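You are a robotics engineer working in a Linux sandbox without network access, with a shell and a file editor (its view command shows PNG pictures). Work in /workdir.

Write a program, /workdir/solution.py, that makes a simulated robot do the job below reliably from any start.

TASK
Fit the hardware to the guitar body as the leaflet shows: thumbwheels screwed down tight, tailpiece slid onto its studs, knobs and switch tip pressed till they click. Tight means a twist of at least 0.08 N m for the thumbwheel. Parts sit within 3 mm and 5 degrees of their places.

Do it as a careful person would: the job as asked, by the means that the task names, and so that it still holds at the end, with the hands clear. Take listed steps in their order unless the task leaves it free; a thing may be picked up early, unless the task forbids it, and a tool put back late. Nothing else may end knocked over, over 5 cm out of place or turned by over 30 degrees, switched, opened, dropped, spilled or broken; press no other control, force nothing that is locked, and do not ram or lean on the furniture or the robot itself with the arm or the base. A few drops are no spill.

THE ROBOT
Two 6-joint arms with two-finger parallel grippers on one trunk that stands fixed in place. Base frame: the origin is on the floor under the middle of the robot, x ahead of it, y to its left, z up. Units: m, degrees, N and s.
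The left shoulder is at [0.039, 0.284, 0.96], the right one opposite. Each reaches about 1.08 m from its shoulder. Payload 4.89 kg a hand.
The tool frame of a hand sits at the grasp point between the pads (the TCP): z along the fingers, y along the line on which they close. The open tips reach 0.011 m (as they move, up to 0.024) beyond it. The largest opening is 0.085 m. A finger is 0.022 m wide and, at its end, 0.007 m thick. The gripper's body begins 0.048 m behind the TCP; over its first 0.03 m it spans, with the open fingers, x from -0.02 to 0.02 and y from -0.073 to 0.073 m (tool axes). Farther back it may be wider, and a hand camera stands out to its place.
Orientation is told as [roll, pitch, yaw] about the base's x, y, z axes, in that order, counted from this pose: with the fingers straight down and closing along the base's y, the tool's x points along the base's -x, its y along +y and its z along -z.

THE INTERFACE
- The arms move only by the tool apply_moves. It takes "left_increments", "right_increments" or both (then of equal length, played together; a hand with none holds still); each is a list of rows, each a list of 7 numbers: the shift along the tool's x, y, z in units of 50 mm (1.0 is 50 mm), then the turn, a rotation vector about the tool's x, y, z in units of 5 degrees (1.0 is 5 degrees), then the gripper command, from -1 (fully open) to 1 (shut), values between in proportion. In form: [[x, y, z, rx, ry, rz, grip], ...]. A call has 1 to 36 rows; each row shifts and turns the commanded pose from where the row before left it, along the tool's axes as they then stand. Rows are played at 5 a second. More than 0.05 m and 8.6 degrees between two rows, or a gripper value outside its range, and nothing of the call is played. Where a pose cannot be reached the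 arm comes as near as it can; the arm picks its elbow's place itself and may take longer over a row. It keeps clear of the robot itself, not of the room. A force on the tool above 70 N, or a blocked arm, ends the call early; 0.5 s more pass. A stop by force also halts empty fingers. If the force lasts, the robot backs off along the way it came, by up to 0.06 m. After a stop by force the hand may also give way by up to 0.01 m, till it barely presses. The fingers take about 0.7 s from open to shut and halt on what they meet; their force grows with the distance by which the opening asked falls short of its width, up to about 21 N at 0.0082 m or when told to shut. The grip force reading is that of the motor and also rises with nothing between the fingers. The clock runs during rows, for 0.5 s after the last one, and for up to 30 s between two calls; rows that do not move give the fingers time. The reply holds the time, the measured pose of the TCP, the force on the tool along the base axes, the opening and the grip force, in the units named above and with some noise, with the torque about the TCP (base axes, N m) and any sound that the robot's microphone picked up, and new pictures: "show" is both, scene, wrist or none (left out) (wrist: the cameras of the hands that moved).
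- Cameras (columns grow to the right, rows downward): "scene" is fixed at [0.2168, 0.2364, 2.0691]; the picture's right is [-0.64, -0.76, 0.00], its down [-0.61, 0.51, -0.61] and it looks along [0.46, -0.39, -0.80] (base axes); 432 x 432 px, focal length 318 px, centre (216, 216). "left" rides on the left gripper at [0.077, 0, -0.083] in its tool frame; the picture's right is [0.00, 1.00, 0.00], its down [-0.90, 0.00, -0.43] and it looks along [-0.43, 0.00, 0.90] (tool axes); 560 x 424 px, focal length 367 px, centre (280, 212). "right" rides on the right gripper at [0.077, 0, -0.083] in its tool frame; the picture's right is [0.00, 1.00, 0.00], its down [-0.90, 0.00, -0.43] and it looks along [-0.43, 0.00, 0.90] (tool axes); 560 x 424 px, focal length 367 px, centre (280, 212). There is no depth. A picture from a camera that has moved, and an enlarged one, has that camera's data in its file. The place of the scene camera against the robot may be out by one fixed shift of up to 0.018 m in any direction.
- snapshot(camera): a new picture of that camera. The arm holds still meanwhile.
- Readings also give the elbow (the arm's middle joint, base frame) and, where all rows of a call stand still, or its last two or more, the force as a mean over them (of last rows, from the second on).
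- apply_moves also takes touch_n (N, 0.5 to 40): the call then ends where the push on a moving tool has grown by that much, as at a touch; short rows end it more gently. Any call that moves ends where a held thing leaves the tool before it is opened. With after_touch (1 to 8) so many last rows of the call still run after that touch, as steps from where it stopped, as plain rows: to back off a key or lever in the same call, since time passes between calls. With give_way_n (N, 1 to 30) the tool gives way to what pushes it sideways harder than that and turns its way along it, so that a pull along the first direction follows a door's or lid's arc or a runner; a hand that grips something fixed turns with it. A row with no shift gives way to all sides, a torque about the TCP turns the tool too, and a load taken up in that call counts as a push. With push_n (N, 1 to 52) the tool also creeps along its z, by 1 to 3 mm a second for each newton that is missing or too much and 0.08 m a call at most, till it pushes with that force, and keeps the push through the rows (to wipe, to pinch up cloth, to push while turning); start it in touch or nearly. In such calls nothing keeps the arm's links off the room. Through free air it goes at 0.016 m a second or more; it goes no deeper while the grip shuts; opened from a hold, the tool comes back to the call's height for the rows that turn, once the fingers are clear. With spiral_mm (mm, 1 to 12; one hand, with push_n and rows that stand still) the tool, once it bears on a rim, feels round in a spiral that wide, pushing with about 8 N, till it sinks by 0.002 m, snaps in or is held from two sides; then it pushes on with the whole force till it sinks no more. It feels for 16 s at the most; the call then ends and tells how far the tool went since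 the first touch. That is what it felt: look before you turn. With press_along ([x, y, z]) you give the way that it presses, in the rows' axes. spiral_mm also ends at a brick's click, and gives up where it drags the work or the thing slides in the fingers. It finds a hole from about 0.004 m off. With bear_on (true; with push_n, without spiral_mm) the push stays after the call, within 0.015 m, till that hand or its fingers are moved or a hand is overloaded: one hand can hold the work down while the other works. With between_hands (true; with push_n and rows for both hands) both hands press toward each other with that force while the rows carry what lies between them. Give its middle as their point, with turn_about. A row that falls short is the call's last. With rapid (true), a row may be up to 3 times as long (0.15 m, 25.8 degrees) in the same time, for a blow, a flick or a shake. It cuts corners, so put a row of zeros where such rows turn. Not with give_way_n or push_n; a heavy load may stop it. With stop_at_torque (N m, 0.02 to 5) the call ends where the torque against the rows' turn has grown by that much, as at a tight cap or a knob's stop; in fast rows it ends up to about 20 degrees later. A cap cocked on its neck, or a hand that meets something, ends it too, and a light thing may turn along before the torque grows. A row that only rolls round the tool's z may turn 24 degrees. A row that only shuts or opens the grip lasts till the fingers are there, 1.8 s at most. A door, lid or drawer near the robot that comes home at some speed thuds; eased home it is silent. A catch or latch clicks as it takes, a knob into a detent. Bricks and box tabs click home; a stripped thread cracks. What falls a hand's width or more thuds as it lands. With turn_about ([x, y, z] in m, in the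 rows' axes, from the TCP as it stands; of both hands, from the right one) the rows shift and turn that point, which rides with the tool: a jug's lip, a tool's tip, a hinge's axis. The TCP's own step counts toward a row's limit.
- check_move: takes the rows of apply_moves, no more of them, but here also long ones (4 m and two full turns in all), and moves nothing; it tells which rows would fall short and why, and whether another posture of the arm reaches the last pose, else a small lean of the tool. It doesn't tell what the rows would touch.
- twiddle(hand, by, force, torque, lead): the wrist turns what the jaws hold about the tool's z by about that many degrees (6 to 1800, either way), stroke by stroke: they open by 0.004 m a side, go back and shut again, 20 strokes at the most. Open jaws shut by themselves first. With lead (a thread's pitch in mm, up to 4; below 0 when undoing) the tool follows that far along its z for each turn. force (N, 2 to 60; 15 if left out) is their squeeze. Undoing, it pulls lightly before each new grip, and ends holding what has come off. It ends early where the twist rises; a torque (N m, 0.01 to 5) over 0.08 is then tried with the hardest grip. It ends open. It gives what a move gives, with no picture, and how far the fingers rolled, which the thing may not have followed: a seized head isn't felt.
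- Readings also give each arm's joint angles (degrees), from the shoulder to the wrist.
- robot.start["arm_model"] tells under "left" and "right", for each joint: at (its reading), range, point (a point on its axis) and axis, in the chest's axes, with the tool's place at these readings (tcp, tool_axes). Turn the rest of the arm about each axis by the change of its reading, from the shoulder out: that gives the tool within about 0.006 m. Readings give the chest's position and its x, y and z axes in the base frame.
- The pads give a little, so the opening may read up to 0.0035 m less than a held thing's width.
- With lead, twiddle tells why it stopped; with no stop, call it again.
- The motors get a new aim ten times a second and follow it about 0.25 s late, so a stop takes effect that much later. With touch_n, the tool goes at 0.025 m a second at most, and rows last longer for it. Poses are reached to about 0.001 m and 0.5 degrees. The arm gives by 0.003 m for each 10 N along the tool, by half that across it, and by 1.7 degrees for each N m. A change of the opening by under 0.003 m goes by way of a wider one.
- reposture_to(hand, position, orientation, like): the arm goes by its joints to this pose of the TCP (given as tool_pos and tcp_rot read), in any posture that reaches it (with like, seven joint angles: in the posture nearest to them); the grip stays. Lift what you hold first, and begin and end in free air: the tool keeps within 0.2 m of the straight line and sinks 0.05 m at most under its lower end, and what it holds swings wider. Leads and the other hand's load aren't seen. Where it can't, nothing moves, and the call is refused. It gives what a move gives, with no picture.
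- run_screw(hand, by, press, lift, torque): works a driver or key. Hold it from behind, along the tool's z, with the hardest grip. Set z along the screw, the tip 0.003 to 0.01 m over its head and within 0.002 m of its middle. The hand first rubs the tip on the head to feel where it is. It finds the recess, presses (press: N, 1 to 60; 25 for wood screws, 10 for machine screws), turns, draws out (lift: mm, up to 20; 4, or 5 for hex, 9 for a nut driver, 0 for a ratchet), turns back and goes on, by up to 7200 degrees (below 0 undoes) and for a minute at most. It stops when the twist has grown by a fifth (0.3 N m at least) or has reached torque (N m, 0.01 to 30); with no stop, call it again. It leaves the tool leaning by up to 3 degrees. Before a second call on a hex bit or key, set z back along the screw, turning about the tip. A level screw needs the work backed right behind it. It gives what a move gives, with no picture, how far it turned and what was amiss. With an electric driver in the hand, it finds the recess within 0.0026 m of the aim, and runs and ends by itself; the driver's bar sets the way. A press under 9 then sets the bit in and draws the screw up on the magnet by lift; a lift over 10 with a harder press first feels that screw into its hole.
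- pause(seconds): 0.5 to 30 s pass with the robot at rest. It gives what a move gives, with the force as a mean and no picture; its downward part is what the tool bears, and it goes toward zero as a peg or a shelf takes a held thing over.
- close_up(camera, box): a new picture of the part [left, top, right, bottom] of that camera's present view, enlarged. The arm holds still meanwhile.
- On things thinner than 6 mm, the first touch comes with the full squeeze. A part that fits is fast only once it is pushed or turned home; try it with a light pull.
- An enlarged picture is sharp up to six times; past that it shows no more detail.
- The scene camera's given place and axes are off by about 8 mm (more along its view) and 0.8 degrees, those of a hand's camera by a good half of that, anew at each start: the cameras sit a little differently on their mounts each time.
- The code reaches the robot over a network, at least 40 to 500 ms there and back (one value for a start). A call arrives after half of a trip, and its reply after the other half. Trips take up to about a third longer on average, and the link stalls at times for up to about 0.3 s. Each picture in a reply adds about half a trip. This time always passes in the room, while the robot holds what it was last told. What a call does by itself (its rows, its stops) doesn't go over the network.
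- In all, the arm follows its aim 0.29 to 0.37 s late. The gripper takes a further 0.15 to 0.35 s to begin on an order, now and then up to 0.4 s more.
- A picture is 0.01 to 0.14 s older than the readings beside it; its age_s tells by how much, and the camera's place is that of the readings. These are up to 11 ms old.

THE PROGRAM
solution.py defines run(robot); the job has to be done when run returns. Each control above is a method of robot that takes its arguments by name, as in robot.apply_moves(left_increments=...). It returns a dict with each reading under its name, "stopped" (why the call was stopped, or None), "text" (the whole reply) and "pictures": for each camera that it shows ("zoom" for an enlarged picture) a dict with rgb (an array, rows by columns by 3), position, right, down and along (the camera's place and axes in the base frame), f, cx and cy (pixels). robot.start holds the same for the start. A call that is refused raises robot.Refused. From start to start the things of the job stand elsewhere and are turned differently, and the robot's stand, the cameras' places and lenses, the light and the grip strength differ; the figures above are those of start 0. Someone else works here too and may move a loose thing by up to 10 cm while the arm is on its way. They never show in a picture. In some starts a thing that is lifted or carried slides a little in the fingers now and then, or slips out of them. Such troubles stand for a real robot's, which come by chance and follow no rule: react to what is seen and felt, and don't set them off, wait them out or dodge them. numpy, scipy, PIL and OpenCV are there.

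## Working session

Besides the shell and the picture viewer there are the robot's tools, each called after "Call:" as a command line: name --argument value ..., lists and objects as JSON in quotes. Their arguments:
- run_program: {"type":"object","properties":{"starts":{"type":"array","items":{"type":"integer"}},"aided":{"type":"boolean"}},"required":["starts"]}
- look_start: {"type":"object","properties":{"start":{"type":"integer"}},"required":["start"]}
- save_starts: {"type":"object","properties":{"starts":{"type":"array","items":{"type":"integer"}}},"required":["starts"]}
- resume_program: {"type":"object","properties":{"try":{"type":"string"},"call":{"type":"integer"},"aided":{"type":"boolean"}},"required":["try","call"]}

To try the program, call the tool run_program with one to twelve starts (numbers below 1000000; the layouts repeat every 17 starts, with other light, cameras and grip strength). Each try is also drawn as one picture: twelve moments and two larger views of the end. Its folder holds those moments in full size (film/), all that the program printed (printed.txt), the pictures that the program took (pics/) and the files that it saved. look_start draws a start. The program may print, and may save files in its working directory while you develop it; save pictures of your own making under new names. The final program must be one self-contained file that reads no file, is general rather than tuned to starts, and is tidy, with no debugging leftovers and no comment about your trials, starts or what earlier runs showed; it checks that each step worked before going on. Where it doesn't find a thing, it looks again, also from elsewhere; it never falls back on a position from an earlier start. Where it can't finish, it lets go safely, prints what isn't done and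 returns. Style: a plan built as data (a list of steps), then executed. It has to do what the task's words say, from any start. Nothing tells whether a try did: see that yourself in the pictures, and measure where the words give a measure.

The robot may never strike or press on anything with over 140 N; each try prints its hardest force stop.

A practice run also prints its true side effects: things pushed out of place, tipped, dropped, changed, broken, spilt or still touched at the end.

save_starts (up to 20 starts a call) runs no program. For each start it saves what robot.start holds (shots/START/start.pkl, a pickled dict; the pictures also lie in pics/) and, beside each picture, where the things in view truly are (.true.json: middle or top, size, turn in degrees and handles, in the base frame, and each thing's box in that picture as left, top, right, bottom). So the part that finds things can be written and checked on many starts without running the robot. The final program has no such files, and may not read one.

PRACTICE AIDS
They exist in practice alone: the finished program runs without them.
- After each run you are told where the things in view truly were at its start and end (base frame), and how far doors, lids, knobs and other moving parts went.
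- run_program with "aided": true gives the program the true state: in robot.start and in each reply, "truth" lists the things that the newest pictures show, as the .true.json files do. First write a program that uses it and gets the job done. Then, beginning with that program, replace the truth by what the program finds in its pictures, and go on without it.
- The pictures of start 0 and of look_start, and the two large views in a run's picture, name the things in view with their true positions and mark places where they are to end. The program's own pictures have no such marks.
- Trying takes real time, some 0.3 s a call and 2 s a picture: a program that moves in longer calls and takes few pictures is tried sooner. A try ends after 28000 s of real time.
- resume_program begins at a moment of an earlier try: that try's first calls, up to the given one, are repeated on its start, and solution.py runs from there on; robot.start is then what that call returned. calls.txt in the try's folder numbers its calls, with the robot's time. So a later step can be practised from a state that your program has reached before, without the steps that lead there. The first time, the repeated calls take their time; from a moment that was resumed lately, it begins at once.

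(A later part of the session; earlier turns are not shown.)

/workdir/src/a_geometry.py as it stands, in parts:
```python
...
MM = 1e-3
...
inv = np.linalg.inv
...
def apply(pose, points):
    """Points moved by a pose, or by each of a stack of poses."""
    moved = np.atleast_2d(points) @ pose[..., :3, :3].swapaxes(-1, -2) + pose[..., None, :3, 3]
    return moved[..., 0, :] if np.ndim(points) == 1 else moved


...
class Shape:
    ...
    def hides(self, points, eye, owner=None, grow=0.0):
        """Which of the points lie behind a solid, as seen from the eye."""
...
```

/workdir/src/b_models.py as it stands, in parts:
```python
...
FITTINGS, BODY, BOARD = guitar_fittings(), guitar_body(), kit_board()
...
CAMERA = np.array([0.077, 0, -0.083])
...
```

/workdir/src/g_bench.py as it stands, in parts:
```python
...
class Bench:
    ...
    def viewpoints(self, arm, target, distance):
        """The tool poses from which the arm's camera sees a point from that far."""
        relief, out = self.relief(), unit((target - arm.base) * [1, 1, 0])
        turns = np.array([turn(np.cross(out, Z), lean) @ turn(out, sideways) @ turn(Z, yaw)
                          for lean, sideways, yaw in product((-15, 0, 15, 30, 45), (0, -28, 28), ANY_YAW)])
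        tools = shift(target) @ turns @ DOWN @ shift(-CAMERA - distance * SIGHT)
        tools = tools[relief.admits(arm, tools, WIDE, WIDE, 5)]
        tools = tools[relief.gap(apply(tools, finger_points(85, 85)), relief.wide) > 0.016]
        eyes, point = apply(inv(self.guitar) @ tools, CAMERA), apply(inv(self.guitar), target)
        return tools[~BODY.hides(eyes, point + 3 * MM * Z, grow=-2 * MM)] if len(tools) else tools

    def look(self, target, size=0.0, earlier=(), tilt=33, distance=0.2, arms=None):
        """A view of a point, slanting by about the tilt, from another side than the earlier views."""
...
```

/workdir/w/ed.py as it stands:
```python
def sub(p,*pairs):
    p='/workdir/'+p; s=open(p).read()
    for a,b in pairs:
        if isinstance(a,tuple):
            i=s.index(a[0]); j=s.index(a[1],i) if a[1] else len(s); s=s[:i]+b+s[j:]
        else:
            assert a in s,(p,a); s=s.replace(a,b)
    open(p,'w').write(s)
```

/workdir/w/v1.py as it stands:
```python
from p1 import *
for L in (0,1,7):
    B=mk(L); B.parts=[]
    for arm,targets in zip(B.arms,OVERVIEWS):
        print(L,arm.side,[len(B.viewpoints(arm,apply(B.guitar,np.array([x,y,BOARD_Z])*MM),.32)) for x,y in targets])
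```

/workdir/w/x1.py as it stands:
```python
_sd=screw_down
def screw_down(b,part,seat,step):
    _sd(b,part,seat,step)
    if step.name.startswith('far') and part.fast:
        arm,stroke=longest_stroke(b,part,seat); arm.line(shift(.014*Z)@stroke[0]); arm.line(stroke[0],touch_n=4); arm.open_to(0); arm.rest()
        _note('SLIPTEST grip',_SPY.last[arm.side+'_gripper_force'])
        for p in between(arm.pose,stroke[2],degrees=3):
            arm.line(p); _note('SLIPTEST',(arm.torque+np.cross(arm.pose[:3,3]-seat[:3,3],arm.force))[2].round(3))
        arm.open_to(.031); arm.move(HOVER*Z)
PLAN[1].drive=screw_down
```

```bash
cd /workdir/w && python - <<'E'
import os; os.chdir('/workdir')
import sys; sys.path.insert(0,'w')
from ed import sub
sub('src/g_bench.py',('''        eyes, point = apply(inv(self.guitar) @ tools, CAMERA), apply(inv(self.guitar), target)
        return tools[~BODY.hides(eyes, point + 3 * MM * Z, grow=-2 * MM)] if len(tools) else tools
''','''        eyes, point = apply(inv(self.guitar) @ tools, CAMERA), apply(inv(self.guitar), target)
        hidden = BODY.hides(eyes, point + 3 * MM * Z, grow=-2 * MM)
        return tools if hidden.all() else tools[~hidden]
'''))
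E
python v1.py && cd .. && w/build.sh w/x1.py && cat src/c_fit.py src/d_search.py
```

```text
0 left [180, 202, 210, 299, 293, 269]
0 right [239, 286, 294, 216, 182, 158]
1 left [187, 220, 235, 283, 300, 273]
1 right [287, 298, 282, 234, 217, 217]
7 left [235, 243, 255, 262, 269, 295]
7 right [286, 285, 265, 257, 239, 214]
1755 solution.py


# ----------------------------------------------------------------- fitting

def structure(image):
    """The products of an image's slopes, summed over its colours."""
    gx, gy = (cv2.Sobel(image, -1, *order, scale=0.15) for order in ((1, 0), (0, 1)))
    return np.dstack([dot(gx, gx), dot(gx, gy), dot(gy, gy)])


class View:
    """A picture and the camera that took it."""

    def __init__(self, picture, camera, tool=None, opening=WIDE):
        self.rgb, self.focal, self.camera, self.tool = picture["rgb"], picture["f"], camera, tool
        self.centre = np.array([picture["cx"], picture["cy"]]) - 0.5
        u, _, v = np.linalg.svd(np.transpose([picture[k] for k in ("right", "down", "along")]))
        self.given = frame(u @ v, picture["position"] if tool is None else apply(tool, CAMERA))
        self.free = np.ones(self.rgb.shape[:2], np.uint8)
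        if tool is not None:
            for piece in hand_outlines(opening):
                self.cover(apply(tool, piece))
            self.free = cv2.erode(self.free, np.ones((5, 5)), iterations=1 if camera.calibrated else 10)
        self.log = np.log(cv2.GaussianBlur(self.rgb.astype(np.float32), (0, 0), 1.2) + 15)
        self.tensor = structure(self.log) * self.free[..., None]

    @property
    def pose(self):
        return self.given @ self.camera.mount

    @property
    def eye(self):
        return self.pose[:3, 3]

    def project(self, points):
        local = apply(inv(self.pose), points)
        return local[..., :2] / np.maximum(local[..., 2:], MM) * self.focal + self.centre

    def cover(self, points):
        """Ignore the part of the picture that these points span."""
        outline = cv2.convexHull(self.project(points).clip(-1e4, 1e4).round().astype(np.int32))
        cv2.fillConvexPoly(self.free, outline, 0)

    def sample(self, image, pixels):
        """The image's values at these pixels (rows by columns by 2); zero outside."""
        return cv2.remap(image, pixels.astype(np.float32), None, cv2.INTER_LINEAR)

    def shows(self, points):
        return self.sample(self.free, self.project(points)[None])[0] > 0


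@dataclass
class Camera:
    """What has been learnt of a camera: how it sits on its mount, and its colour cast."""
    mount: np.ndarray = field(default_factory=frame)
    calibrated: bool = False
    tint: np.ndarray = 0.0


class Edges:
    """The edges that a picture has across each visible point of a shape's edges."""

    def __init__(self, view, shape, pose, reach, others=()):
        self.local = inv(view.pose) @ pose
        i = shape.visible(inv(self.local)[:3, 3])
        if len(i):
            i = i[view.shows(apply(pose, shape.points[i]))]
        for other, at in others:
            i = i[~other.hides(apply(inv(at) @ pose, shape.points[i]), apply(inv(at), view.eye), grow=-0.3 * MM)]
        self.found = len(i) > 2
        if not self.found:
            return
        self.points = points = apply(self.local, shape.points[i])
        tangents = shape.tangents[i] @ self.local[:3, :3].T
        flat = points[:, :2] / points[:, 2:]
        along = tangents[:, :2] - flat * tangents[:, 2:]
        across = unit(along[:, ::-1] * [1, -1])
        self.weight = norm(along, axis=1) * shape.length[i] * shape.salience[i]
        self.normals = np.c_[across, -dot(across, flat)]
        self.pixel = np.median(points[:, 2]) / view.focal
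        span = int(reach / self.pixel) + 4
        steps = np.arange(-span, span + 1)
        pixels = (flat * view.focal + view.centre)[:, None] + steps[:, None] * across[:, None]
        xx, xy, yy = np.moveaxis(view.sample(view.tensor, pixels), -1, 0)
        a, b = across[:, :1], across[:, 1:]
        energy = np.maximum(xx * a * a + 2 * xy * a * b + yy * b * b, 0)
        askew = np.maximum(xx + yy - energy, 0)
        slope = np.sqrt(energy)
        before, here, after = slope[:, :-2], slope[:, 1:-1], slope[:, 2:]
        peak = (here > before) & (here >= after)
        fraction = np.where(peak, 0.5 * (before - after) / np.minimum(before - 2 * here + after, -1e-9), 0)
        self.strength = peak * (np.maximum(energy - 6 * askew, 0) / (energy + 0.03 ** 2))[:, 1:-1]
        self.offsets = (steps[1:-1] + fraction) * points[:, 2:] / view.focal

    def rates(self, axes):
        """How the points move across their edges as the shape turns and shifts in these axes (camera frame)."""
        normals, arms = self.normals @ axes[:3, :3], (self.points - axes[:3, 3]) @ axes[:3, :3]
        return np.c_[np.cross(arms, normals), normals]

    def matches(self, moved, blur):
        variance = blur ** 2 + (0.4 * self.pixel) ** 2
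        return self.strength * np.exp(-(self.offsets - moved) ** 2 / (2 * variance)), variance


def align(terms, blur):
    """The motion that brings the model's edges onto the pictures'.  terms: (edges, rates)."""
    size = terms[0][1].shape[1]
    motion = np.zeros(size)
    for spread in (1, 1, 1, 0.7, 0.7, 0.7):
        stiffness, pull = np.eye(size) * 1e3, np.zeros(size)
        for edges, rates in terms:
            match, variance = edges.matches((rates @ motion)[:, None], blur * spread)
            weighted = rates.T * (edges.weight / (match.sum(1) + 0.25) / variance)
            stiffness += (weighted * match.sum(1)) @ rates
            pull += weighted @ dot(match, edges.offsets)
        motion = np.linalg.solve(stiffness, pull)
    return motion


FREE, LEVEL, FLAT, SLIDE = [0, 1, 2, 3, 4, 5], [2, 3, 4, 5], [2, 3, 4], [1, 3, 5]


def fit(views, shape, pose, blurs=(2, 1, 0.5, 0.3), free=FREE, axes=np.eye(3), calibrate=False, others=()):
    """Refine a pose.  free lists which of the turns about and shifts along the axes may change;
    with calibrate, the mounts of the cameras are refined too."""
    cameras = list({id(v.camera): v.camera for v in views}.values()) if calibrate else []
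    for blur in np.array(blurs) * MM:
        pivot, terms = frame(axes, pose[:3, 3]), []
        for view in views:
            edges = Edges(view, shape, pose, 3 * blur, others)
            if edges.found:
                mounts = [-edges.rates(frame()) * (camera is view.camera) for camera in cameras]
                terms.append((edges, np.hstack([edges.rates(inv(view.pose) @ pivot)[:, free], *mounts])))
        if not terms:
            break
        motion, step = align(terms, blur), np.zeros(6)
        step[free] = motion[:len(free)]
        pose = pivot @ twist(step) @ inv(pivot) @ pose
        for camera, change in zip(cameras, motion[len(free):].reshape(-1, 6)):
            camera.mount = camera.mount @ twist(change)
    return pose


def tally(views, shape, pose, others=(), blur=0.5):
    """How much of the shape's visible edges the pictures bear out, and how much is visible."""
    sums = np.zeros(2)
    for view in views:
        edges = Edges(view, shape, pose, 3 * blur * MM, others)
        if edges.found:
            sums += edges.matches(0, blur * MM)[0].max(1) @ edges.weight, edges.weight.sum()
    return sums


def agreement(views, shape, pose, others=()):
    met, visible = tally(views, shape, pose, others)
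    return met / max(visible, 1e-9)


def evidence(views, shape, pose, others=()):
    """How much more of the pictures a pose explains than chance would."""
    return tally(views, shape, pose, others) @ (1, -0.22) / len(views)


# ------------------------------------------------------------------ search

def plan_view(view, image, plane, shape, cell):
    """The image as it falls on a plane, in cells along the plane's x (rows) and y (columns)."""
    lens = np.array([[view.focal, 0, view.centre[0]], [0, view.focal, view.centre[1]], [0, 0, 1]])
    to_picture = lens @ (inv(view.pose) @ plane)[:3, [1, 0, 3]] * [cell, cell, 1]
    return cv2.warpPerspective(image, to_picture, shape[::-1], flags=cv2.INTER_LINEAR | cv2.WARP_INVERSE_MAP)


def find_guitar(views, height):
    """The pose at which the body's outline best covers the orange in the views, and how well it does."""
    cell, plane, size = 0.005, shift(0.1, -1.0, height), (300, 400)
    orange, seen = np.zeros(size, np.float32), np.zeros(size, np.float32)
    for view in views:
        red, green, blue = np.moveaxis(view.log, -1, 0)
        vote = np.where((red - green > 0.55) & (red - blue > 0.7), 1, -0.5).astype(np.float32)
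        orange += plan_view(view, vote * view.free, plane, size, cell)
        seen += plan_view(view, view.free.astype(np.float32), plane, size, cell)
    found = []
    for yaw in range(0, 360, 2):
        inside = np.zeros((125, 125), np.float32)
        for solid in BODY.solids:
            cells = np.rint(apply(turn(Z, yaw), solid)[:, 1::-1] / cell).astype(np.int32) + 62
            cv2.fillConvexPoly(inside, cv2.convexHull(cells), 1)
        pattern = 2 * inside - cv2.dilate(inside, np.ones((11, 11)))
        match = cv2.filter2D(orange / np.maximum(seen, 1), -1, pattern / inside.sum(), borderType=cv2.BORDER_CONSTANT)
        _, score, _, (column, row) = cv2.minMaxLoc(match)
        found.append((score, plane @ shift(row * cell, column * cell, 0) @ turn(Z, yaw)))
    return max(found, key=lambda candidate: candidate[0])[::-1]


def edge_layers(tensor, count):
    """How clearly there is an edge along each of so many directions of a picture."""
    xx, xy, yy = cv2.split(tensor)
    for k in range(count):
        a, b = float(-np.sin(k * np.pi / count)), float(np.cos(k * np.pi / count))
        energy = np.maximum(xx * (a * a) + xy * (2 * a * b) + yy * (b * b), 0)
        yield np.maximum(energy - 4 * (xx + yy - energy), 0) / (energy + 0.04 ** 2)


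def busyness(tensor):
    energy = tensor[..., 0] + tensor[..., 2]
    return energy / (energy + 0.06 ** 2)


def unexplained(view, guitar, width):
    """The picture's free pixels, less a band along each edge of the table, the board and the guitar."""
    free = view.free.astype(np.float32)
    for shape in (TABLE, BOARD, BODY, FITTINGS):
        i = shape.visible(apply(inv(guitar), view.eye))
        ends = [shape.points[i] + end * MM * shape.tangents[i] * shape.length[i, None] for end in (-0.5, 0.5)]
        lines = view.project(apply(guitar, np.stack(ends, 1))).clip(-1e4, 1e4).astype(np.int32)
        band = width * (3 if shape is BODY else 1) * view.focal / (view.eye[2] - guitar[2, 3] + 0.04)
        cv2.polylines(free, list(lines), False, 0, int(band))
    return free


def sites(views, guitar, relief):
    """Where the views show a long or a small thing that the known shapes do not explain.

    Returns two lists of poses, the likeliest first; a long thing lies along its pose's y."""
    cell, corner = 2 * MM, guitar @ shift(-0.66, TABLE_FRONT * MM - 0.036, 0)
    places = apply(corner, np.dstack([*np.indices((610, 235)), np.zeros((610, 235))]) * cell)
    places[..., 2] = cv2.medianBlur(relief.height[relief.cells(places)], 5) + 0.011
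    busy, seen = 0.1, 0.5
    for view in views:
        free = unexplained(view, guitar, 7 * MM)
        cv2.fillPoly(free, [view.project(apply(guitar, HOLLOWS)).clip(-1e4, 1e4).astype(np.int32)], 0)
        pixels = view.project(places)
        busy, seen = busy + view.sample(busyness(view.tensor) * free, pixels), seen + view.sample(free, pixels)
    busy = np.minimum(busy / seen / 0.6, 1)
    busy[:, :19] = 0.1
    busy = cv2.morphologyEx(busy, cv2.MORPH_CLOSE, cv2.getStructuringElement(cv2.MORPH_ELLIPSE, (11, 11)))
    x, y = np.mgrid[-34:35, -34:35] * cell / MM
    found = []
    for outlines in (list(product([(42, 15, 6), (44, 5, 5)], range(0, 180, 6))), [((0, 0, 12), 0), ((0, 0, 8), 0)]):
        scores = []
        for (length, width, radius), yaw in outlines:
            c, s = np.cos(np.radians(yaw)), np.sin(np.radians(yaw))
            reach = np.hypot(np.maximum(np.abs(c * x + s * y) - width, 0), np.maximum(np.abs(c * y - s * x) - length, 0)) - radius
            inside, outside = reach < 0, (reach > 4) & (reach < 13)
            scores.append(cv2.filter2D(busy, -1, inside / inside.sum() - outside / outside.sum(), borderType=cv2.BORDER_CONSTANT))
        best, which = np.max(scores, 0), np.argmax(scores, 0)
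        peaks = np.argwhere((best == cv2.dilate(best, np.ones((13, 13)))) & (best > 0.36))
        found.append([shift(places[peak]) @ frame(guitar[:3, :3]) @ turn(Z, outlines[which[peak]][1])
                      for peak in sorted(map(tuple, peaks), key=lambda peak: -best[peak])])
    return found


class Patch:
    """The edges by direction, and the plain places, round a point of a view, in cells of a given size."""

    DIRECTIONS, REACH = 12, 14

    def __init__(self, view, free, centre, radius, cell):
        self.view, self.middle, self.half = view, view.project(centre), int(1.25 * radius / cell) + 8
        self.scale = cell * view.focal / apply(inv(view.pose), centre)[2]
        steps = np.arange(-self.half - self.REACH, self.half + self.REACH + 1)
        pixels = np.dstack(np.meshgrid(steps, steps)) * self.scale + self.middle
        tensor = structure(view.sample(cv2.GaussianBlur(view.log, (0, 0), 0.5 * self.scale), pixels))
        layers = np.array([*edge_layers(tensor, self.DIRECTIONS), 1 - busyness(tensor)])
        hidden = cv2.erode(view.sample(free, pixels), np.ones((3, 3))) < 1
        layers[:-1, hidden], layers[-1, hidden] = 0.3, 0.7
        self.windows = sliding_window_view((layers * 255).astype(np.uint8), (2 * self.REACH + 1,) * 2, (1, 2))

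    def cells(self, points):
        return (self.view.project(points) - self.middle) / self.scale

    def mean(self, layers, cells):
        """The mean of the layers at these cells, for every shift of them all."""
        x, y = np.moveaxis(np.rint(cells).astype(int).clip(-self.half, self.half) + self.half, -1, 0)
        return self.windows[layers, y, x].sum(1, np.uint16) / np.float32(255 * x.shape[1])

    def scores(self, shape, poses, shifts):
        """How well a shape matches at each of some similar poses, moved by each of the shifts."""
        i = shape.visible(apply(inv(poses[0]), self.view.eye))
        weights = np.cumsum(shape.length[i] * shape.salience[i])
        shown = weights[-1] / (shape.length @ shape.salience)
        i = i[np.searchsorted(weights, (np.arange(100) + 0.5) / 100 * weights[-1])]
        cells = self.cells(apply(poses, shape.points[i]))
        x, y = (self.cells(apply(poses[0], shape.points[i] + MM * shape.tangents[i])) - cells[0]).T
        edges = self.mean(np.rint(np.arctan2(y, x) / np.pi * self.DIRECTIONS).astype(int) % self.DIRECTIONS, cells)
        corners = self.cells(apply(poses, shape.corners))
        hull = corners[:, cv2.convexHull(np.float32(corners[0]), returnPoints=False)[:, 0]]
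        sides = np.roll(hull, -1, 1) - hull
        lengths = np.r_[0, np.cumsum(norm(sides[0], axis=1))]
        place = np.interp(np.arange(40) / 40 * lengths[-1], lengths, np.arange(len(lengths)))
        k = place.astype(int)
        outside = hull[:, k] + (place - k)[:, None] * sides[:, k] + 3.5 * unit(sides[:, k, ::-1] * [1, -1])
        score = (edges - 0.25) * shown + 0.3 * self.mean(-1, outside)
        moved = self.cells(poses[0, :3, 3] + shifts) - self.cells(poses[0, :3, 3])
        x, y = np.rint(moved).astype(int).clip(-self.REACH, self.REACH).T + self.REACH
        return score[:, y, x]


def postures(kind, site, step):
    """Groups of similar poses in which a part may lie at a site; step is the angle between those of a group."""
    if kind.round:
        lying = [turn(Z, yaw) @ turn(Y, 90) for yaw in range(0, 360, 20)]
        return [np.array([shift(site[:3, 3]) @ posture]) for posture in (frame(), turn(Y, 180), *lying)]
    leans = np.array([turn(Z, yaw * step) @ turn(X, pitch * 2 * step) for yaw in (0, -1, 1, -2, 2) for pitch in (0, -1, 1)])
    return [site @ leans @ turn(Z, end) @ turn(Y, roll)
            for end in (0, 180)[:3 - len(kind.yaws)] for roll in range(0, 360, 5 * step)]


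def rough_poses(views, kind, site, relief):
    """Poses near which a part may rest within 2 cm of a site: from a coarse search, then a fine one."""
    masks = [unexplained(view, relief.guitar, 3 * MM) for view in views]
    underside = kind.shape.points[np.linspace(0, len(kind.shape.points) - 1, 60).astype(int)]
    best = []
    for cell, step in ((1.5 * MM, 6), (MM, 3)):
        patches = [Patch(view, free, site[:3, 3], kind.radius, cell) for view, free in zip(views, masks)]
        across, heights = lattice(*[np.arange(-8, 9)] * 2, [0]) * 1.4 * cell, np.arange(-6, 7) * 1.6 * cell
        shifts = (across[:, None] + heights[:, None] * Z).reshape(-1, 3)
        found = []
        for poses in postures(kind, site, step):
            score = sum(patch.scores(kind.shape, poses, shifts) for patch in patches) / len(patches)
            gap = relief.gap(apply(poses, underside)[:, None] + across[:, None], relief.inner)[..., None] + heights
            score -= np.maximum(-8 * (gap + cell), 2 * (gap - 3 * cell)).clip(0, 0.1).reshape(score.shape)
            i, j = np.unravel_index(score.argmax(), score.shape)
            found.append((score[i, j], shift(shifts[j]) @ poses[i]))
        found = [pose for _, pose in sorted(found, key=lambda candidate: -candidate[0])]
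        best += found[:4]
        length = found[0][:3, 1]
        side = unit(np.cross(length, Z + 1e-3 * X))
        site = frame(np.c_[side, length, np.cross(side, length)], found[0][:3, 3])
    return best


def difference(kind, first, second):
    """How far apart two poses of a part are, in metres and in degrees."""
    if kind.round:
        tilt = angle(first[:3, 2], second[:3, 2])
        turned = min(tilt, 180 - tilt) if kind is WHEEL else tilt
    else:
        turned = min(np.degrees(norm(rotvec(inv(first) @ second @ turn(Z, yaw)))) for yaw in kind.yaws)
    return norm(first[:3, 3] - second[:3, 3]), turned


def look_alikes(kind):
    """The changes of pose after which a part looks much the same."""
    if kind.round:
        return [turn(axis, degrees) for axis, degrees in ((Y, 180), (Y, 90), (Y, -90), (X, 90), (X, -90))]
    rolls = [turn(Z, end) @ turn(Y, roll) for end in (0, 180)[:3 - len(kind.yaws)] for roll in (0, 90, 180, 270)]
    slips = [shift(way * sign * MM) for way in (10 * Y, 3 * X, 3 * Z) for sign in (1, -1)]
    return rolls[1:] + slips + [turn(Y, 14), turn(Y, -14)]


def best_pose(views, kind, guesses, others):
    """Fit the guesses and what looks like the best of them.  Returns the best pose,
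    its evidence, and the share by which the best pose of another sort falls short of that."""
    def weigh(poses):
        fitted = [fit(views, kind.shape, pose, (2, 1.2, 0.7, 0.4), others=others) for pose in poses]
        return [(evidence(views, kind.shape, pose, others), pose) for pose in fitted]

    found, last = weigh(guesses), None
    for _ in range(4):
        weight, pose = max(found, key=lambda candidate: candidate[0])
        if last is not None and np.all(np.less(difference(kind, pose, last), (1.5 * MM, 8))):
            break
        found, last = found + weigh(pose @ change for change in look_alikes(kind)), pose
    rival = max([w for w, other in found if difference(kind, pose, other)[1] > 40], default=0)
    if kind is WHEEL and pose[2, 2] < 0:
        pose = pose @ turn(Y, 180)
    return pose, weight, 1 - rival / max(weight, 1)


def upper_face(kind, pose):
    """The direction, in a part's frame, of the face that is most nearly upward."""
    up = pose[2, :3]
    if kind.round and abs(up[2]) < 0.7:
        return unit(up * [1, 1, 0])
    axis = np.abs(up).argmax()
    return np.eye(3)[axis] * np.sign(up[axis])


def settled(views, kind, pose, relief, others):
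    """The pose set level, and onto what is under it, as far as the views allow."""
    up = pose[:3, :3] @ upper_face(kind, pose)
    level = turn_about(pose[:3, 3], np.cross(up, Z), angle(up, Z)) @ pose
    level = fit(views, kind.shape, level, (1, 0.5, 0.3), LEVEL, others=others)
    gap = relief.gap(apply(level, kind.shape.points), relief.inner)
    trials = [level]
    if abs(gap) < 2.5 * MM:
        trials.insert(0, fit(views, kind.shape, shift(-gap * Z) @ level, (1, 0.5, 0.3), FLAT, others=others))
    enough = 0.88 * evidence(views, kind.shape, pose, others)
    return next((trial for trial in trials if evidence(views, kind.shape, trial, others) > enough), pose)


def colours(views, kind, pose):
    """The colours (logarithms of red, green and blue) of a part's faces, one for each face in each view."""
    found = []
    for view, axis, side in product(views, range(3), (1, -1)):
        points = lattice(*[np.linspace(-0.6, 0.6, 5)] * 3)
        points[:, axis] = side
        points = apply(pose, points * kind.half * 0.9)
        if side * pose[:3, axis] @ unit(view.eye - points.mean(0)) > 0.25 and view.shows(points).all():
            found.append(np.median(view.sample(view.log, view.project(points)[None])[0], 0) - view.camera.tint)
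    return np.reshape(found, (-1, 3))
```

Call:
run_program --starts '[34,35,36,41,45,46]'

```text
start 34: the program ran to its end; ended at 1437 s after 563 calls; force stops 0; side effects: none; picture: runs/016_start34/film.png
truly, at the start (base frame, m): cream pickup middle [0.721, 0.448, 0.767], turned 128.0 degrees; black pickup middle [0.694, 0.312, 0.753], turned -168.0 degrees; silver pickup middle [0.857, 0.344, 0.767], turned -112.0 degrees; saddle bridge middle [0.985, -0.287, 0.764], turned -136.0 degrees; tailpiece middle [0.702, -0.309, 0.747], turned -4.0 degrees; thumbwheel middle [0.755, -0.205, 0.765], turned -90.0 degrees; thumbwheel middle [0.755, -0.275, 0.765], turned -90.0 degrees; dome knob middle [0.821, -0.186, 0.763], turned 157.0 degrees; switch tip middle [0.733, -0.169, 0.763], turned -152.0 degrees
truly, at the end (base frame, m): cream pickup middle [0.935, -0.04, 0.795], turned -90.0 degrees; black pickup middle [0.935, 0.008, 0.795], turned 90.0 degrees; silver pickup middle [0.934, 0.056, 0.795], turned -90.0 degrees; saddle bridge middle [0.934, 0.118, 0.814], turned -90.0 degrees; tailpiece middle [0.935, 0.168, 0.804], turned -90.0 degrees; dome knob middle [0.837, 0.2, 0.809], turned 108.0 degrees
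All the hardware is fitted.
real 2397 cpu 140 sim 1436.5 pics 139

start 35: the program ran to its end; ended at 1279 s after 510 calls; force stops 0; side effects: none; picture: runs/016_start35/film.png
truly, at the start (base frame, m): cream pickup middle [0.731, 0.399, 0.753], turned -135.0 degrees; black pickup middle [0.641, 0.22, 0.753], turned -177.0 degrees; silver pickup middle [0.773, 0.258, 0.767], turned -28.0 degrees; saddle bridge middle [0.917, -0.387, 0.761], turned 112.0 degrees; tailpiece middle [0.862, -0.461, 0.749], turned -80.0 degrees; thumbwheel middle [0.705, -0.305, 0.765], turned -90.0 degrees; thumbwheel middle [0.705, -0.375, 0.765], turned -90.0 degrees; dome knob middle [0.926, -0.299, 0.763], turned 20.0 degrees; dome knob middle [0.765, -0.331, 0.763], turned 18.0 degrees; switch tip middle [0.685, -0.133, 0.763], turned -76.0 degrees; guitar body middle [0.885, -0.035, 0.786], turned -90.0 degrees; blue kit board middle [0.855, -0.04, 0.753], turned -90.0 degrees
truly, at the end (base frame, m): cream pickup middle [0.885, -0.142, 0.795], turned -90.0 degrees; black pickup middle [0.885, -0.093, 0.795], turned -90.0 degrees; silver pickup middle [0.884, -0.045, 0.795], turned 90.0 degrees; saddle bridge middle [0.884, 0.016, 0.814], turned 90.0 degrees; tailpiece middle [0.885, 0.066, 0.804], turned -90.0 degrees; dome knob middle [0.787, 0.099, 0.809], turned 93.0 degrees; switch tip middle [0.975, -0.161, 0.812], turned -1.0 degrees
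All the hardware is fitted.
real 2220 cpu 115 sim 1278.5 pics 119

start 36: the program ran to its end; ended at 1585 s after 612 calls; force stops 0; side effects: none; picture: runs/016_start36/film.png
truly, at the start (base frame, m): cream pickup middle [0.802, 0.366, 0.767], turned -78.0 degrees; black pickup middle [0.69, 0.452, 0.767], turned -4.0 degrees; silver pickup middle [0.653, 0.284, 0.762], turned 161.0 degrees; saddle bridge middle [0.786, -0.27, 0.761], turned 180.0 degrees; tailpiece middle [0.98, -0.25, 0.761], turned 7.0 degrees; thumbwheel middle [0.705, -0.205, 0.765], turned -90.0 degrees; thumbwheel middle [0.705, -0.275, 0.765], turned -90.0 degrees; dome knob middle [0.653, -0.344, 0.749], turned -93.0 degrees; dome knob middle [0.676, -0.08, 0.763], turned -148.0 degrees; switch tip middle [0.687, 0.093, 0.763], turned -120.0 degrees
truly, at the end (base frame, m): cream pickup middle [0.885, -0.04, 0.795], turned -90.0 degrees; black pickup middle [0.885, 0.009, 0.795], turned 90.0 degrees; silver pickup middle [0.885, 0.057, 0.795], turned -90.0 degrees; saddle bridge middle [0.885, 0.119, 0.814], turned 90.0 degrees; tailpiece middle [0.885, 0.168, 0.804], turned -91.0 degrees; dome knob middle [0.787, 0.2, 0.809], turned -61.0 degrees; dome knob middle [0.78, 0.135, 0.809], turned -101.0 degrees; switch tip middle [0.975, -0.06, 0.812], turned -33.0 degrees
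silver pickup: the pickup has moved
silver pickup: the left hand did not get to the pickup
silver pickup: the left hand did not get to the pickup
All the hardware is fitted.
real 2570 cpu 135 sim 1584.6 pics 150

start 41: the program ran to its end; ended at 1411 s after 514 calls; force stops 0; side effects: none; picture: runs/016_start41/film.png
truly, at the start (base frame, m): cream pickup middle [0.598, 0.466, 0.753], turned 167.0 degrees; black pickup middle [0.721, 0.391, 0.767], turned -96.0 degrees; silver pickup middle [0.683, 0.523, 0.753], turned -113.0 degrees; saddle bridge middle [0.898, -0.27, 0.761], turned 122.0 degrees; tailpiece middle [0.787, -0.319, 0.761], turned 10.0 degrees; thumbwheel middle [0.655, -0.205, 0.765], turned -90.0 degrees; thumbwheel middle [0.655, -0.275, 0.765], turned -90.0 degrees; dome knob middle [0.639, 0.096, 0.763], turned -162.0 degrees; dome knob middle [0.641, -0.359, 0.749], turned 18.0 degrees; switch tip middle [0.609, -0.273, 0.746], turned -88.0 degrees; guitar body middle [0.835, 0.065, 0.786], turned -90.0 degrees; blue kit board middle [0.805, 0.06, 0.753], turned -90.0 degrees
truly, at the end (base frame, m): cream pickup middle [0.836, -0.04, 0.795], turned -90.0 degrees; black pickup middle [0.835, 0.008, 0.795], turned -90.0 degrees; silver pickup middle [0.836, 0.056, 0.795], turned -91.0 degrees; saddle bridge middle [0.836, 0.118, 0.814], turned 90.0 degrees; tailpiece middle [0.835, 0.168, 0.804], turned -90.0 degrees; dome knob middle [0.73, 0.135, 0.809], turned -117.0 degrees; dome knob middle [0.737, 0.2, 0.809], turned 109.0 degrees
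All the hardware is fitted.
real 2469 cpu 132 sim 1410.4 pics 134

start 45: the program ran to its end; ended at 1740 s after 708 calls; force stops 0; side effects: none; picture: runs/016_start45/film.png
truly, at the start (base frame, m): cream pickup middle [0.644, 0.197, 0.753], turned -7.0 degrees; black pickup middle [0.711, 0.404, 0.753], turned -7.0 degrees; silver pickup middle [0.754, 0.244, 0.767], turned 51.0 degrees; saddle bridge middle [0.908, -0.312, 0.764], turned 179.0 degrees; tailpiece middle [0.847, -0.44, 0.76], turned -151.0 degrees; thumbwheel middle [0.705, -0.305, 0.765], turned -90.0 degrees; thumbwheel middle [0.705, -0.375, 0.765], turned -90.0 degrees; dome knob middle [0.651, -0.01, 0.749], turned 64.0 degrees; dome knob middle [0.678, -0.198, 0.763], turned -54.0 degrees; switch tip middle [0.648, -0.398, 0.749], turned 83.0 degrees
truly, at the end (base frame, m): cream pickup middle [0.883, -0.14, 0.795], turned 91.0 degrees; black pickup middle [0.884, -0.091, 0.795], turned 90.0 degrees; silver pickup middle [0.884, -0.043, 0.795], turned 90.0 degrees; saddle bridge middle [0.884, 0.019, 0.814], turned -90.0 degrees; tailpiece middle [0.884, 0.068, 0.804], turned -90.0 degrees; thumbwheel middle [0.847, 0.019, 0.804], turned -24.0 degrees; dome knob middle [0.779, 0.036, 0.809], turned 70.0 degrees; dome knob middle [0.786, 0.101, 0.809], turned -10.0 degrees; switch tip middle [0.974, -0.16, 0.812], turned 113.0 degrees
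bridge: the bridge has moved
All the hardware is fitted.
real 2794 cpu 258 sim 1740.4 pics 220

start 46: the program ran to its end; ended at 1781 s after 687 calls; force stops 0; side effects: none; picture: runs/016_start46/film.png
truly, at the start (base frame, m): cream pickup middle [0.769, 0.362, 0.767], turned 75.0 degrees; black pickup middle [0.692, 0.46, 0.766], turned 10.0 degrees; silver pickup middle [0.58, 0.356, 0.755], turned -7.0 degrees; saddle bridge middle [0.792, -0.29, 0.761], turned -95.0 degrees; tailpiece middle [0.708, -0.364, 0.747], turned -108.0 degrees; thumbwheel middle [0.655, -0.205, 0.765], turned -90.0 degrees; thumbwheel middle [0.655, -0.275, 0.765], turned -90.0 degrees; dome knob middle [0.907, -0.192, 0.763], turned 125.0 degrees; dome knob middle [0.598, -0.156, 0.749], turned 143.0 degrees; switch tip middle [0.599, -0.076, 0.749], turned -134.0 degrees; guitar body middle [0.835, 0.065, 0.786], turned -90.0 degrees; blue kit board middle [0.805, 0.06, 0.753], turned -90.0 degrees
truly, at the end (base frame, m): cream pickup middle [0.835, -0.04, 0.795], turned 91.0 degrees; black pickup middle [0.834, 0.009, 0.795], turned 90.0 degrees; silver pickup middle [0.836, 0.056, 0.795], turned -90.0 degrees; saddle bridge middle [0.836, 0.119, 0.814], turned -90.0 degrees; tailpiece middle [0.835, 0.168, 0.804], turned -90.0 degrees; thumbwheel middle [0.798, 0.118, 0.804], turned -41.0 degrees; thumbwheel middle [0.872, 0.118, 0.804], turned -30.0 degrees; dome knob middle [0.909, -0.152, 0.765], turned 111.0 degrees; dome knob middle [0.73, 0.135, 0.809], turned 175.0 degrees
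silver pickup: the left hand did not get there (stopped in row 15 (left hand): the held thing left the tool; the commanded pose is now the measured one)
black pickup: the pickup has moved
switch tip: the fingers met something at the switch tip
second knob: the right hand did not get there (stopped in row 7 (right hand): the held thing left the tool; the commanded pose is now the measured one)
second knob: the knob cannot be gripped
second knob: the knob cannot be gripped
second knob: the knob cannot be gripped
second knob: the knob cannot be gripped
second knob: the knob cannot be gripped
second knob: the knob cannot be gripped
second knob: the knob cannot be gripped
second knob: the knob cannot be gripped
second knob: the knob cannot be gripped
second knob: the knob cannot be gripped
second knob: the knob cannot be gripped
Not done: second knob
real 2798 cpu 251 sim 1780.4 pics 215
```

```bash
cd /workdir; ls runs/016_start46 | head -20; for s in 34 35 36 41 45 46; do echo == $s; grep SLIPTEST runs/016_start$s/spy.txt | awk '{printf "%s ", $NF}'; echo; grep -E "REVIEW.*(thumb|tip|knob)" runs/016_start$s/spy.txt | cut -c1-120; done
```

```text
calls.txt
film
film.png
pics
pics.pkl
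printed.txt
solution.py
spy.txt
state.pkl
== 34
35.0 0.124 0.184 0.309 0.383 0.306 0.26 
    >> REVIEW thumbwheel [-109.7  -37.2   13.5] r[ -0.    0.  120.5] tilt0 fast False
    >> REVIEW thumbwheel [-109.9  -37.3    7.3] r[-0.  -0.   0.4] tilt0 fast True
    >> REVIEW thumbwheel [-110.2   36.7   14. ] r[ -0.   0. 134.] tilt0 fast False
    >> REVIEW thumbwheel [-110.1   36.7    7.9] r[-0.   0.   0.3] tilt0 fast True
    >> REVIEW switch tip [67.5 90.4 16.1] r[  0.   -0.  178.9] tilt0 fast True
    >> REVIEW knob [-126.2 -105.4   12.8] r[   0.     0.  -178.7] tilt0 fast True
    >> REVIEW knob [240.4 -80.  -31.5] r[-49.  -84.7  68.7] tilt90 fast False
    >> REVIEW knob [240.2 -80.  -32.4] r[ 0.   0.  89.2] tilt0 fast False
    >> REVIEW knob [-191.4  -98.7   13. ] r[  -0.    -0.  -150.6] tilt0 fast True
== 35
34.6 0.222 0.168 0.171 0.122 0.057 0.014 
    >> REVIEW thumbwheel [-109.7  -37.5   14. ] r[  0.   0. 150.] tilt0 fast False
    >> REVIEW thumbwheel [-110.   -36.9    7.3] r[-0.  -0.  -2.5] tilt0 fast True
    >> REVIEW thumbwheel [-109.9   36.6   13.9] r[ -0.   0. 165.] tilt0 fast False
    >> REVIEW thumbwheel [-108.7   37.1    8. ] r[ 0.  -0.   1.8] tilt0 fast True
    >> REVIEW switch tip [70.  89.6 16.1] r[  0.   -0.  163.5] tilt0 fast True
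    >> REVIEW knob [-125.6 -105.2   12.5] r[  0.    0.  165.7] tilt0 fast True
    >> REVIEW knob [-190.8  -97.9   12.6] r[  0.    0.  164.9] tilt0 fast True
== 36
33.8 0.135 0.315 0.224 0.232 0.172 0.17 
    >> REVIEW thumbwheel [-109.7  -37.1   13.5] r[  0.   -0.  135.5] tilt0 fast False
    >> REVIEW thumbwheel [-109.9  -37.5    7.9] r[-0.   0.  -3.3] tilt0 fast True
    >> REVIEW thumbwheel [-110.1   37.    13.7] r[ -0.    0.  152.5] tilt0 fast False
    >> REVIEW thumbwheel [-110.2   37.1    7.3] r[-0.  -0.  -4.1] tilt0 fast True
    >> REVIEW switch tip [67.3 90.6 20.7] r[  -0.    -0.  -179.4] tilt0 fast False
    >> REVIEW switch tip [67.4 90.6 16.1] r[-0.  -0.  -1.7] tilt0 fast True
    >> REVIEW knob [-126.9 -105.2   12.7] r[ -0.    0.  135.3] tilt0 fast True
    >> REVIEW knob [-191.7  -98.4   12.8] r[ -0.    0.  119.7] tilt0 fast True
== 41
24.2 0.04 0.061 0.12 0.16 0.12 0.15 
    >> REVIEW thumbwheel [-110.1  -37.3   13.6] r[  0.   -0.  134.8] tilt0 fast False
    >> REVIEW thumbwheel [-110.3  -37.2    8.1] r[-0.  -0.  -1.7] tilt0 fast True
    >> REVIEW thumbwheel [-110.6   36.7   13.8] r[ -0.    0.  149.5] tilt0 fast False
    >> REVIEW thumbwheel [-110.6   37.3    7.9] r[ 0.  -0.  -1.5] tilt0 fast True
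    >> REVIEW switch tip [  59.2 -184.5  -33. ] r[-0.   0.   1.4] tilt0 fast False
    >> REVIEW switch tip [67.8 90.1 20. ] r[  -0.    0. -120.] tilt0 fast False
    >> REVIEW switch tip [67.4 90.8 16.1] r[-0.  0. -1.] tilt0 fast True
    >> REVIEW knob [-127.3 -105.1   12.4] r[ -0.    0.  133.5] tilt0 fast True
    >> REVIEW knob [-192.3  -98.1   12.8] r[ -0.    0.  178.3] tilt0 fast True
== 45
29.1 0.08 0.155 0.183 0.279 0.209 0.22 
    >> REVIEW thumbwheel [-110.   -36.8   14.4] r[  0.    0.  150.4] tilt0 fast False
    >> REVIEW thumbwheel [-110.   -36.7    7.3] r[-0. -0. -2.] tilt0 fast True
    >> REVIEW thumbwheel [-110.    37.2   13.9] r[  0.   -0.  165.5] tilt0 fast False
    >> REVIEW thumbwheel [-110.2   36.8    7.3] r[-0.   0.  -1.1] tilt0 fast True
    >> REVIEW switch tip [67.9 88.9 16.1] r[ -0.    0.  119.9] tilt0 fast True
    >> REVIEW knob [-127.9 -105.9   14. ] r[-0.   0.  92.1] tilt0 fast False
    >> REVIEW knob [-127.7 -105.7   12.7] r[-0.   0.   1.1] tilt0 fast True
    >> REVIEW knob [-192.8  -98.7   12.7] r[  0.    0.  135.9] tilt0 fast True
== 46
33.9 0.08 0.14 0.15 0.14 0.14 0.219 
    >> REVIEW thumbwheel [-110.2  -37.2   14. ] r[  0.    0.  135.2] tilt0 fast False
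    >> REVIEW thumbwheel [-110.1  -37.     8. ] r[-0.  -0.   0.3] tilt0 fast True
    >> REVIEW thumbwheel [-110.1   36.6   13.9] r[ -0.    0.  150.5] tilt0 fast False
    >> REVIEW thumbwheel [-110.2   37.2    7.3] r[-0.   0.   3.9] tilt0 fast True
    >> REVIEW switch tip [  84.1 -236.2  -47. ] r[-0.  -0.  91.4] tilt0 fast False
    >> REVIEW switch tip [68.  89.9 16.1] r[  0.   -0.  104.8] tilt0 fast True
    >> REVIEW knob [-126.8 -105.1   12.8] r[ -0.    0.  118.3] tilt0 fast True
    >> REVIEW knob [160.3  73.8 -31.5] r[-83.9  59.1  84.8] tilt90 fast False
    >> REVIEW knob [160.2  74.  -31.5] r[-83.9  59.3  85.3] tilt90 fast False
    >> REVIEW knob [160.2  73.7 -31.5] r[-84.1  58.8  84.9] tilt90 fast False
    >> REVIEW knob [160.4  73.8 -31.5] r[-84.4  58.9  85.7] tilt90 fast False
    >> REVIEW knob [160.2  73.8 -31.5] r[-83.9  59.4  85.4] tilt90 fast False
    >> REVIEW knob [160.2  73.7 -31.5] r[-82.6  60.5  84.1] tilt90 fast False
    >> REVIEW knob [160.6  73.9 -31.5] r[-84.3  59.2  86. ] tilt90 fast False
    >> REVIEW knob [160.5  73.9 -31.5] r[-83.6  60.2  85.8] tilt90 fast False
    >> REVIEW knob [160.3  73.7 -31.5] r[-83.7  59.7  85.4] tilt90 fast False
    >> REVIEW knob [160.2  73.9 -31.5] r[-84.2  59.3  85.9] tilt90 fast False
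```

```bash
cd /workdir && grep -n -E ">> (=====|PICK|TROUBLE|REVIEW|MAKE_OUT|  sight|  agreement|sites)" runs/016_start46/spy.txt | sed -n '1,400p' | awk '/silver pickup/{f=1} f' | cut -c1-190 | head -120
```

```text
508:    >> ===== silver pickup
510:    >> PICK pickup left [-347.8 -254.6  -40.8] r[ 64.7 -72.1  64.7] tilt90 cost 1.7 cant 0 lean 0 open 7 tip [ 5. 20.  0.]
513:    >>   agreement pick_up 0.61 [-348.5 -254.7  -40.8] r[ 64.7 -72.1  64.7] tilt90
520:    >> TROUBLE the left hand did not get there (stopped in row 15 (left hand): the held thing left the tool; the commanded pose is now the measured one)
521:    >> ===== silver pickup
548:    >> sites [[[-456.0, -142.0], [-356.0, -68.0], [-182.0, -208.0], [-114.0, 2.0], [-138.0, 28.0], [120.0, 62.0], [-162.0, 0.0], [-544.0, 28.0], [-526.0, 34.0], [170.0, 68.0]], [[202.0, 
573:    >> MAKE_OUT [-182. -208.  -31.] ('pickup', '[-174.4 -197.1  -27.4] r[107.4 -30.4 111. ] tilt88', 'bright -0.25 sd 0.27 warm 0.32')
574:    >> PICK pickup right [-174.4 -197.1  -27.4] r[107.4 -30.4 111. ] tilt88 cost 1.7 cant 0 lean 2 open 7 tip [  5. -20.   0.]
578:    >>   agreement pick_up 0.60 [-173.9 -197.6  -27.4] r[107.7 -30.  111.3] tilt88
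586:    >>   sight pickup [-3.4 -0.   9.5] [-0.   2.5 -0. ] a0.57
598:    >>   sight pickup [ 4.1 -0.   3.2] [ 0.  -0.7  0. ] a0.51
604:    >> ===== silver pickup
613:    >> REVIEW pickup [   0.4 -168.9  -28.9] r[-0.   0.  91.4] tilt0 fast False
614:    >> PICK pickup left [   0.4 -168.9  -28.9] r[-0.   0.  91.4] tilt0 cost 0.8 cant 0 lean 0 open 7 tip [0. 0. 6.]
617:    >>   agreement pick_up 0.62 [   0.1 -168.8  -28.9] r[-0.   0.  91.3] tilt0
625:    >>   sight pickup [ 0.2 -0.   0.3] [-0.  -0.2  0. ] a0.59
632:    >> ===== silver pickup
641:    >> REVIEW pickup [-48.2   0.5  -0.9] r[  0.    0.  179.4] tilt0 fast False
642:    >> ===== black pickup
644:    >> PICK pickup left [-451.8 -143.2  -30.1] r[-15.9 -13.8  99.5] tilt18 cost 0.8 cant 0 lean 18 open 7 tip [0. 0. 6.]
647:    >>   agreement pick_up 0.66 [-455.1 -143.1  -30.1] r[-15.9 -13.7  99. ] tilt18
648:    >> TROUBLE the pickup has moved
649:    >> ===== black pickup
658:    >> REVIEW pickup [-454.2 -142.9  -30.5] r[-15.1 -13.   99.4] tilt17 fast False
659:    >> PICK pickup left [-454.2 -142.9  -30.5] r[-15.1 -13.   99.4] tilt17 cost 0.8 cant 0 lean 17 open 7 tip [0. 0. 6.]
662:    >>   agreement pick_up 0.74 [-454.2 -142.7  -30.5] r[-15.1 -12.9  99.2] tilt17
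670:    >>   sight pickup [ 1.  -0.   0.7] [ 0.   0.3 -0. ] a0.64
678:    >> ===== black pickup
687:    >> REVIEW pickup [ 0.7 -0.6 -1.1] r[  0.  -0. 180.] tilt0 fast False
688:    >> ===== cream pickup
690:    >> PICK pickup left [-354.2  -66.2  -28.9] r[  0.   -0.  165.3] tilt0 cost 0.9 cant 0 lean 8 open 7 tip [ 0.  -0.9  6.9]
693:    >>   agreement pick_up 0.66 [-354.   -66.1  -28.9] r[  0.   -0.  165.4] tilt0
701:    >>   sight pickup [-0.4  0.   0.3] [-0.  -0.3  0. ] a0.62
709:    >> ===== cream pickup
719:    >> REVIEW pickup [47.9  0.2 -0.9] r[  -0.     0.  -179.3] tilt0 fast False
720:    >> ===== switch tip
722:    >> PICK switch tip right [  83.8 -236.3  -47. ] r[-0.  -0.  91.1] tilt0 cost 1.3 cant 0 lean 16 open 7 tip [ 1.6 -0.9  0.7]
725:    >>   agreement pick_up 0.83 [  84.3 -235.7  -47. ] r[-0.  -0.  91.7] tilt0
729:    >> TROUBLE the fingers met something at the switch tip
730:    >> ===== switch tip
739:    >> REVIEW switch tip [  84.1 -236.2  -47. ] r[-0.  -0.  91.4] tilt0 fast False
740:    >> PICK switch tip right [  84.1 -236.2  -47. ] r[-0.  -0.  91.4] tilt0 cost 1.3 cant 0 lean 16 open 7 tip [ 1.6 -0.9  0.7]
743:    >>   agreement pick_up 0.81 [  84.1 -235.8  -47. ] r[-0. -0. 92.] tilt0
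751:    >>   sight switch tip [-0.4  0.  -0.5] [0.  0.5 0. ] a0.74
759:    >> ===== switch tip
768:    >> REVIEW switch tip [68.  89.9 16.1] r[  0.   -0.  104.8] tilt0 fast True
769:    >> ===== first knob
771:    >> PICK knob right [ 164.  -237.   -46.4] r[-0.  -0.  88.5] tilt0 cost 1.0 cant 0 lean 0 open 7 tip [-0.   0.  -0.3]
774:    >>   agreement pick_up 0.75 [ 164.1 -237.   -46.4] r[-0.  -0.  87.6] tilt0
782:    >>   sight knob [-0.3  0.   1. ] [ 0.   0.6 -0. ] a0.60
790:    >> ===== first knob
800:    >> REVIEW knob [-126.8 -105.1   12.8] r[ -0.    0.  118.3] tilt0 fast True
801:    >> ===== second knob
803:    >> PICK knob right [199.8  71.9 -32.4] r[-0. -0. 91.] tilt0 cost 1.1 cant 0 lean 8 open 7 tip [ 0.  -1.   0.5]
807:    >>   agreement pick_up 0.77 [199.9  72.2 -32.4] r[-0.  -0.  90.9] tilt0
814:    >> TROUBLE the right hand did not get there (stopped in row 7 (right hand): the held thing left the tool; the commanded pose is now the measured one)
815:    >> ===== second knob
843:    >> sites [[[-290.0, 152.0], [-160.0, 4.0], [-260.0, 154.0], [-110.0, 4.0], [-640.0, 120.0], [-622.0, 50.0], [-640.0, 94.0], [-224.0, -136.0], [-528.0, 158.0], [-524.0, 40.0]], [[-654
854:    >> MAKE_OUT [-654.  162.  -45.] None
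865:    >> MAKE_OUT [164.  74. -31.] ('knob', '[160.2  73.9 -31.5] r[-83.8  59.   84.6] tilt90', 'bright 0.16 sd 0.34 warm 0.54')
866:    >> TROUBLE the knob cannot be gripped
867:    >> ===== second knob
876:    >> REVIEW knob [160.3  73.8 -31.5] r[-83.9  59.1  84.8] tilt90 fast False
877:    >> TROUBLE the knob cannot be gripped
878:    >> ===== second knob
887:    >> REVIEW knob [160.2  74.  -31.5] r[-83.9  59.3  85.3] tilt90 fast False
888:    >> TROUBLE the knob cannot be gripped
889:    >> ===== second knob
898:    >> REVIEW knob [160.2  73.7 -31.5] r[-84.1  58.8  84.9] tilt90 fast False
899:    >> TROUBLE the knob cannot be gripped
900:    >> ===== second knob
909:    >> REVIEW knob [160.4  73.8 -31.5] r[-84.4  58.9  85.7] tilt90 fast False
910:    >> TROUBLE the knob cannot be gripped
911:    >> ===== second knob
920:    >> REVIEW knob [160.2  73.8 -31.5] r[-83.9  59.4  85.4] tilt90 fast False
921:    >> TROUBLE the knob cannot be gripped
922:    >> ===== second knob
931:    >> REVIEW knob [160.2  73.7 -31.5] r[-82.6  60.5  84.1] tilt90 fast False
932:    >> TROUBLE the knob cannot be gripped
933:    >> ===== second knob
942:    >> REVIEW knob [160.6  73.9 -31.5] r[-84.3  59.2  86. ] tilt90 fast False
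943:    >> TROUBLE the knob cannot be gripped
944:    >> ===== second knob
953:    >> REVIEW knob [160.5  73.9 -31.5] r[-83.6  60.2  85.8] tilt90 fast False
954:    >> TROUBLE the knob cannot be gripped
955:    >> ===== second knob
964:    >> REVIEW knob [160.3  73.7 -31.5] r[-83.7  59.7  85.4] tilt90 fast False
965:    >> TROUBLE the knob cannot be gripped
966:    >> ===== second knob
975:    >> REVIEW knob [160.2  73.9 -31.5] r[-84.2  59.3  85.9] tilt90 fast False
976:    >> TROUBLE the knob cannot be gripped
```

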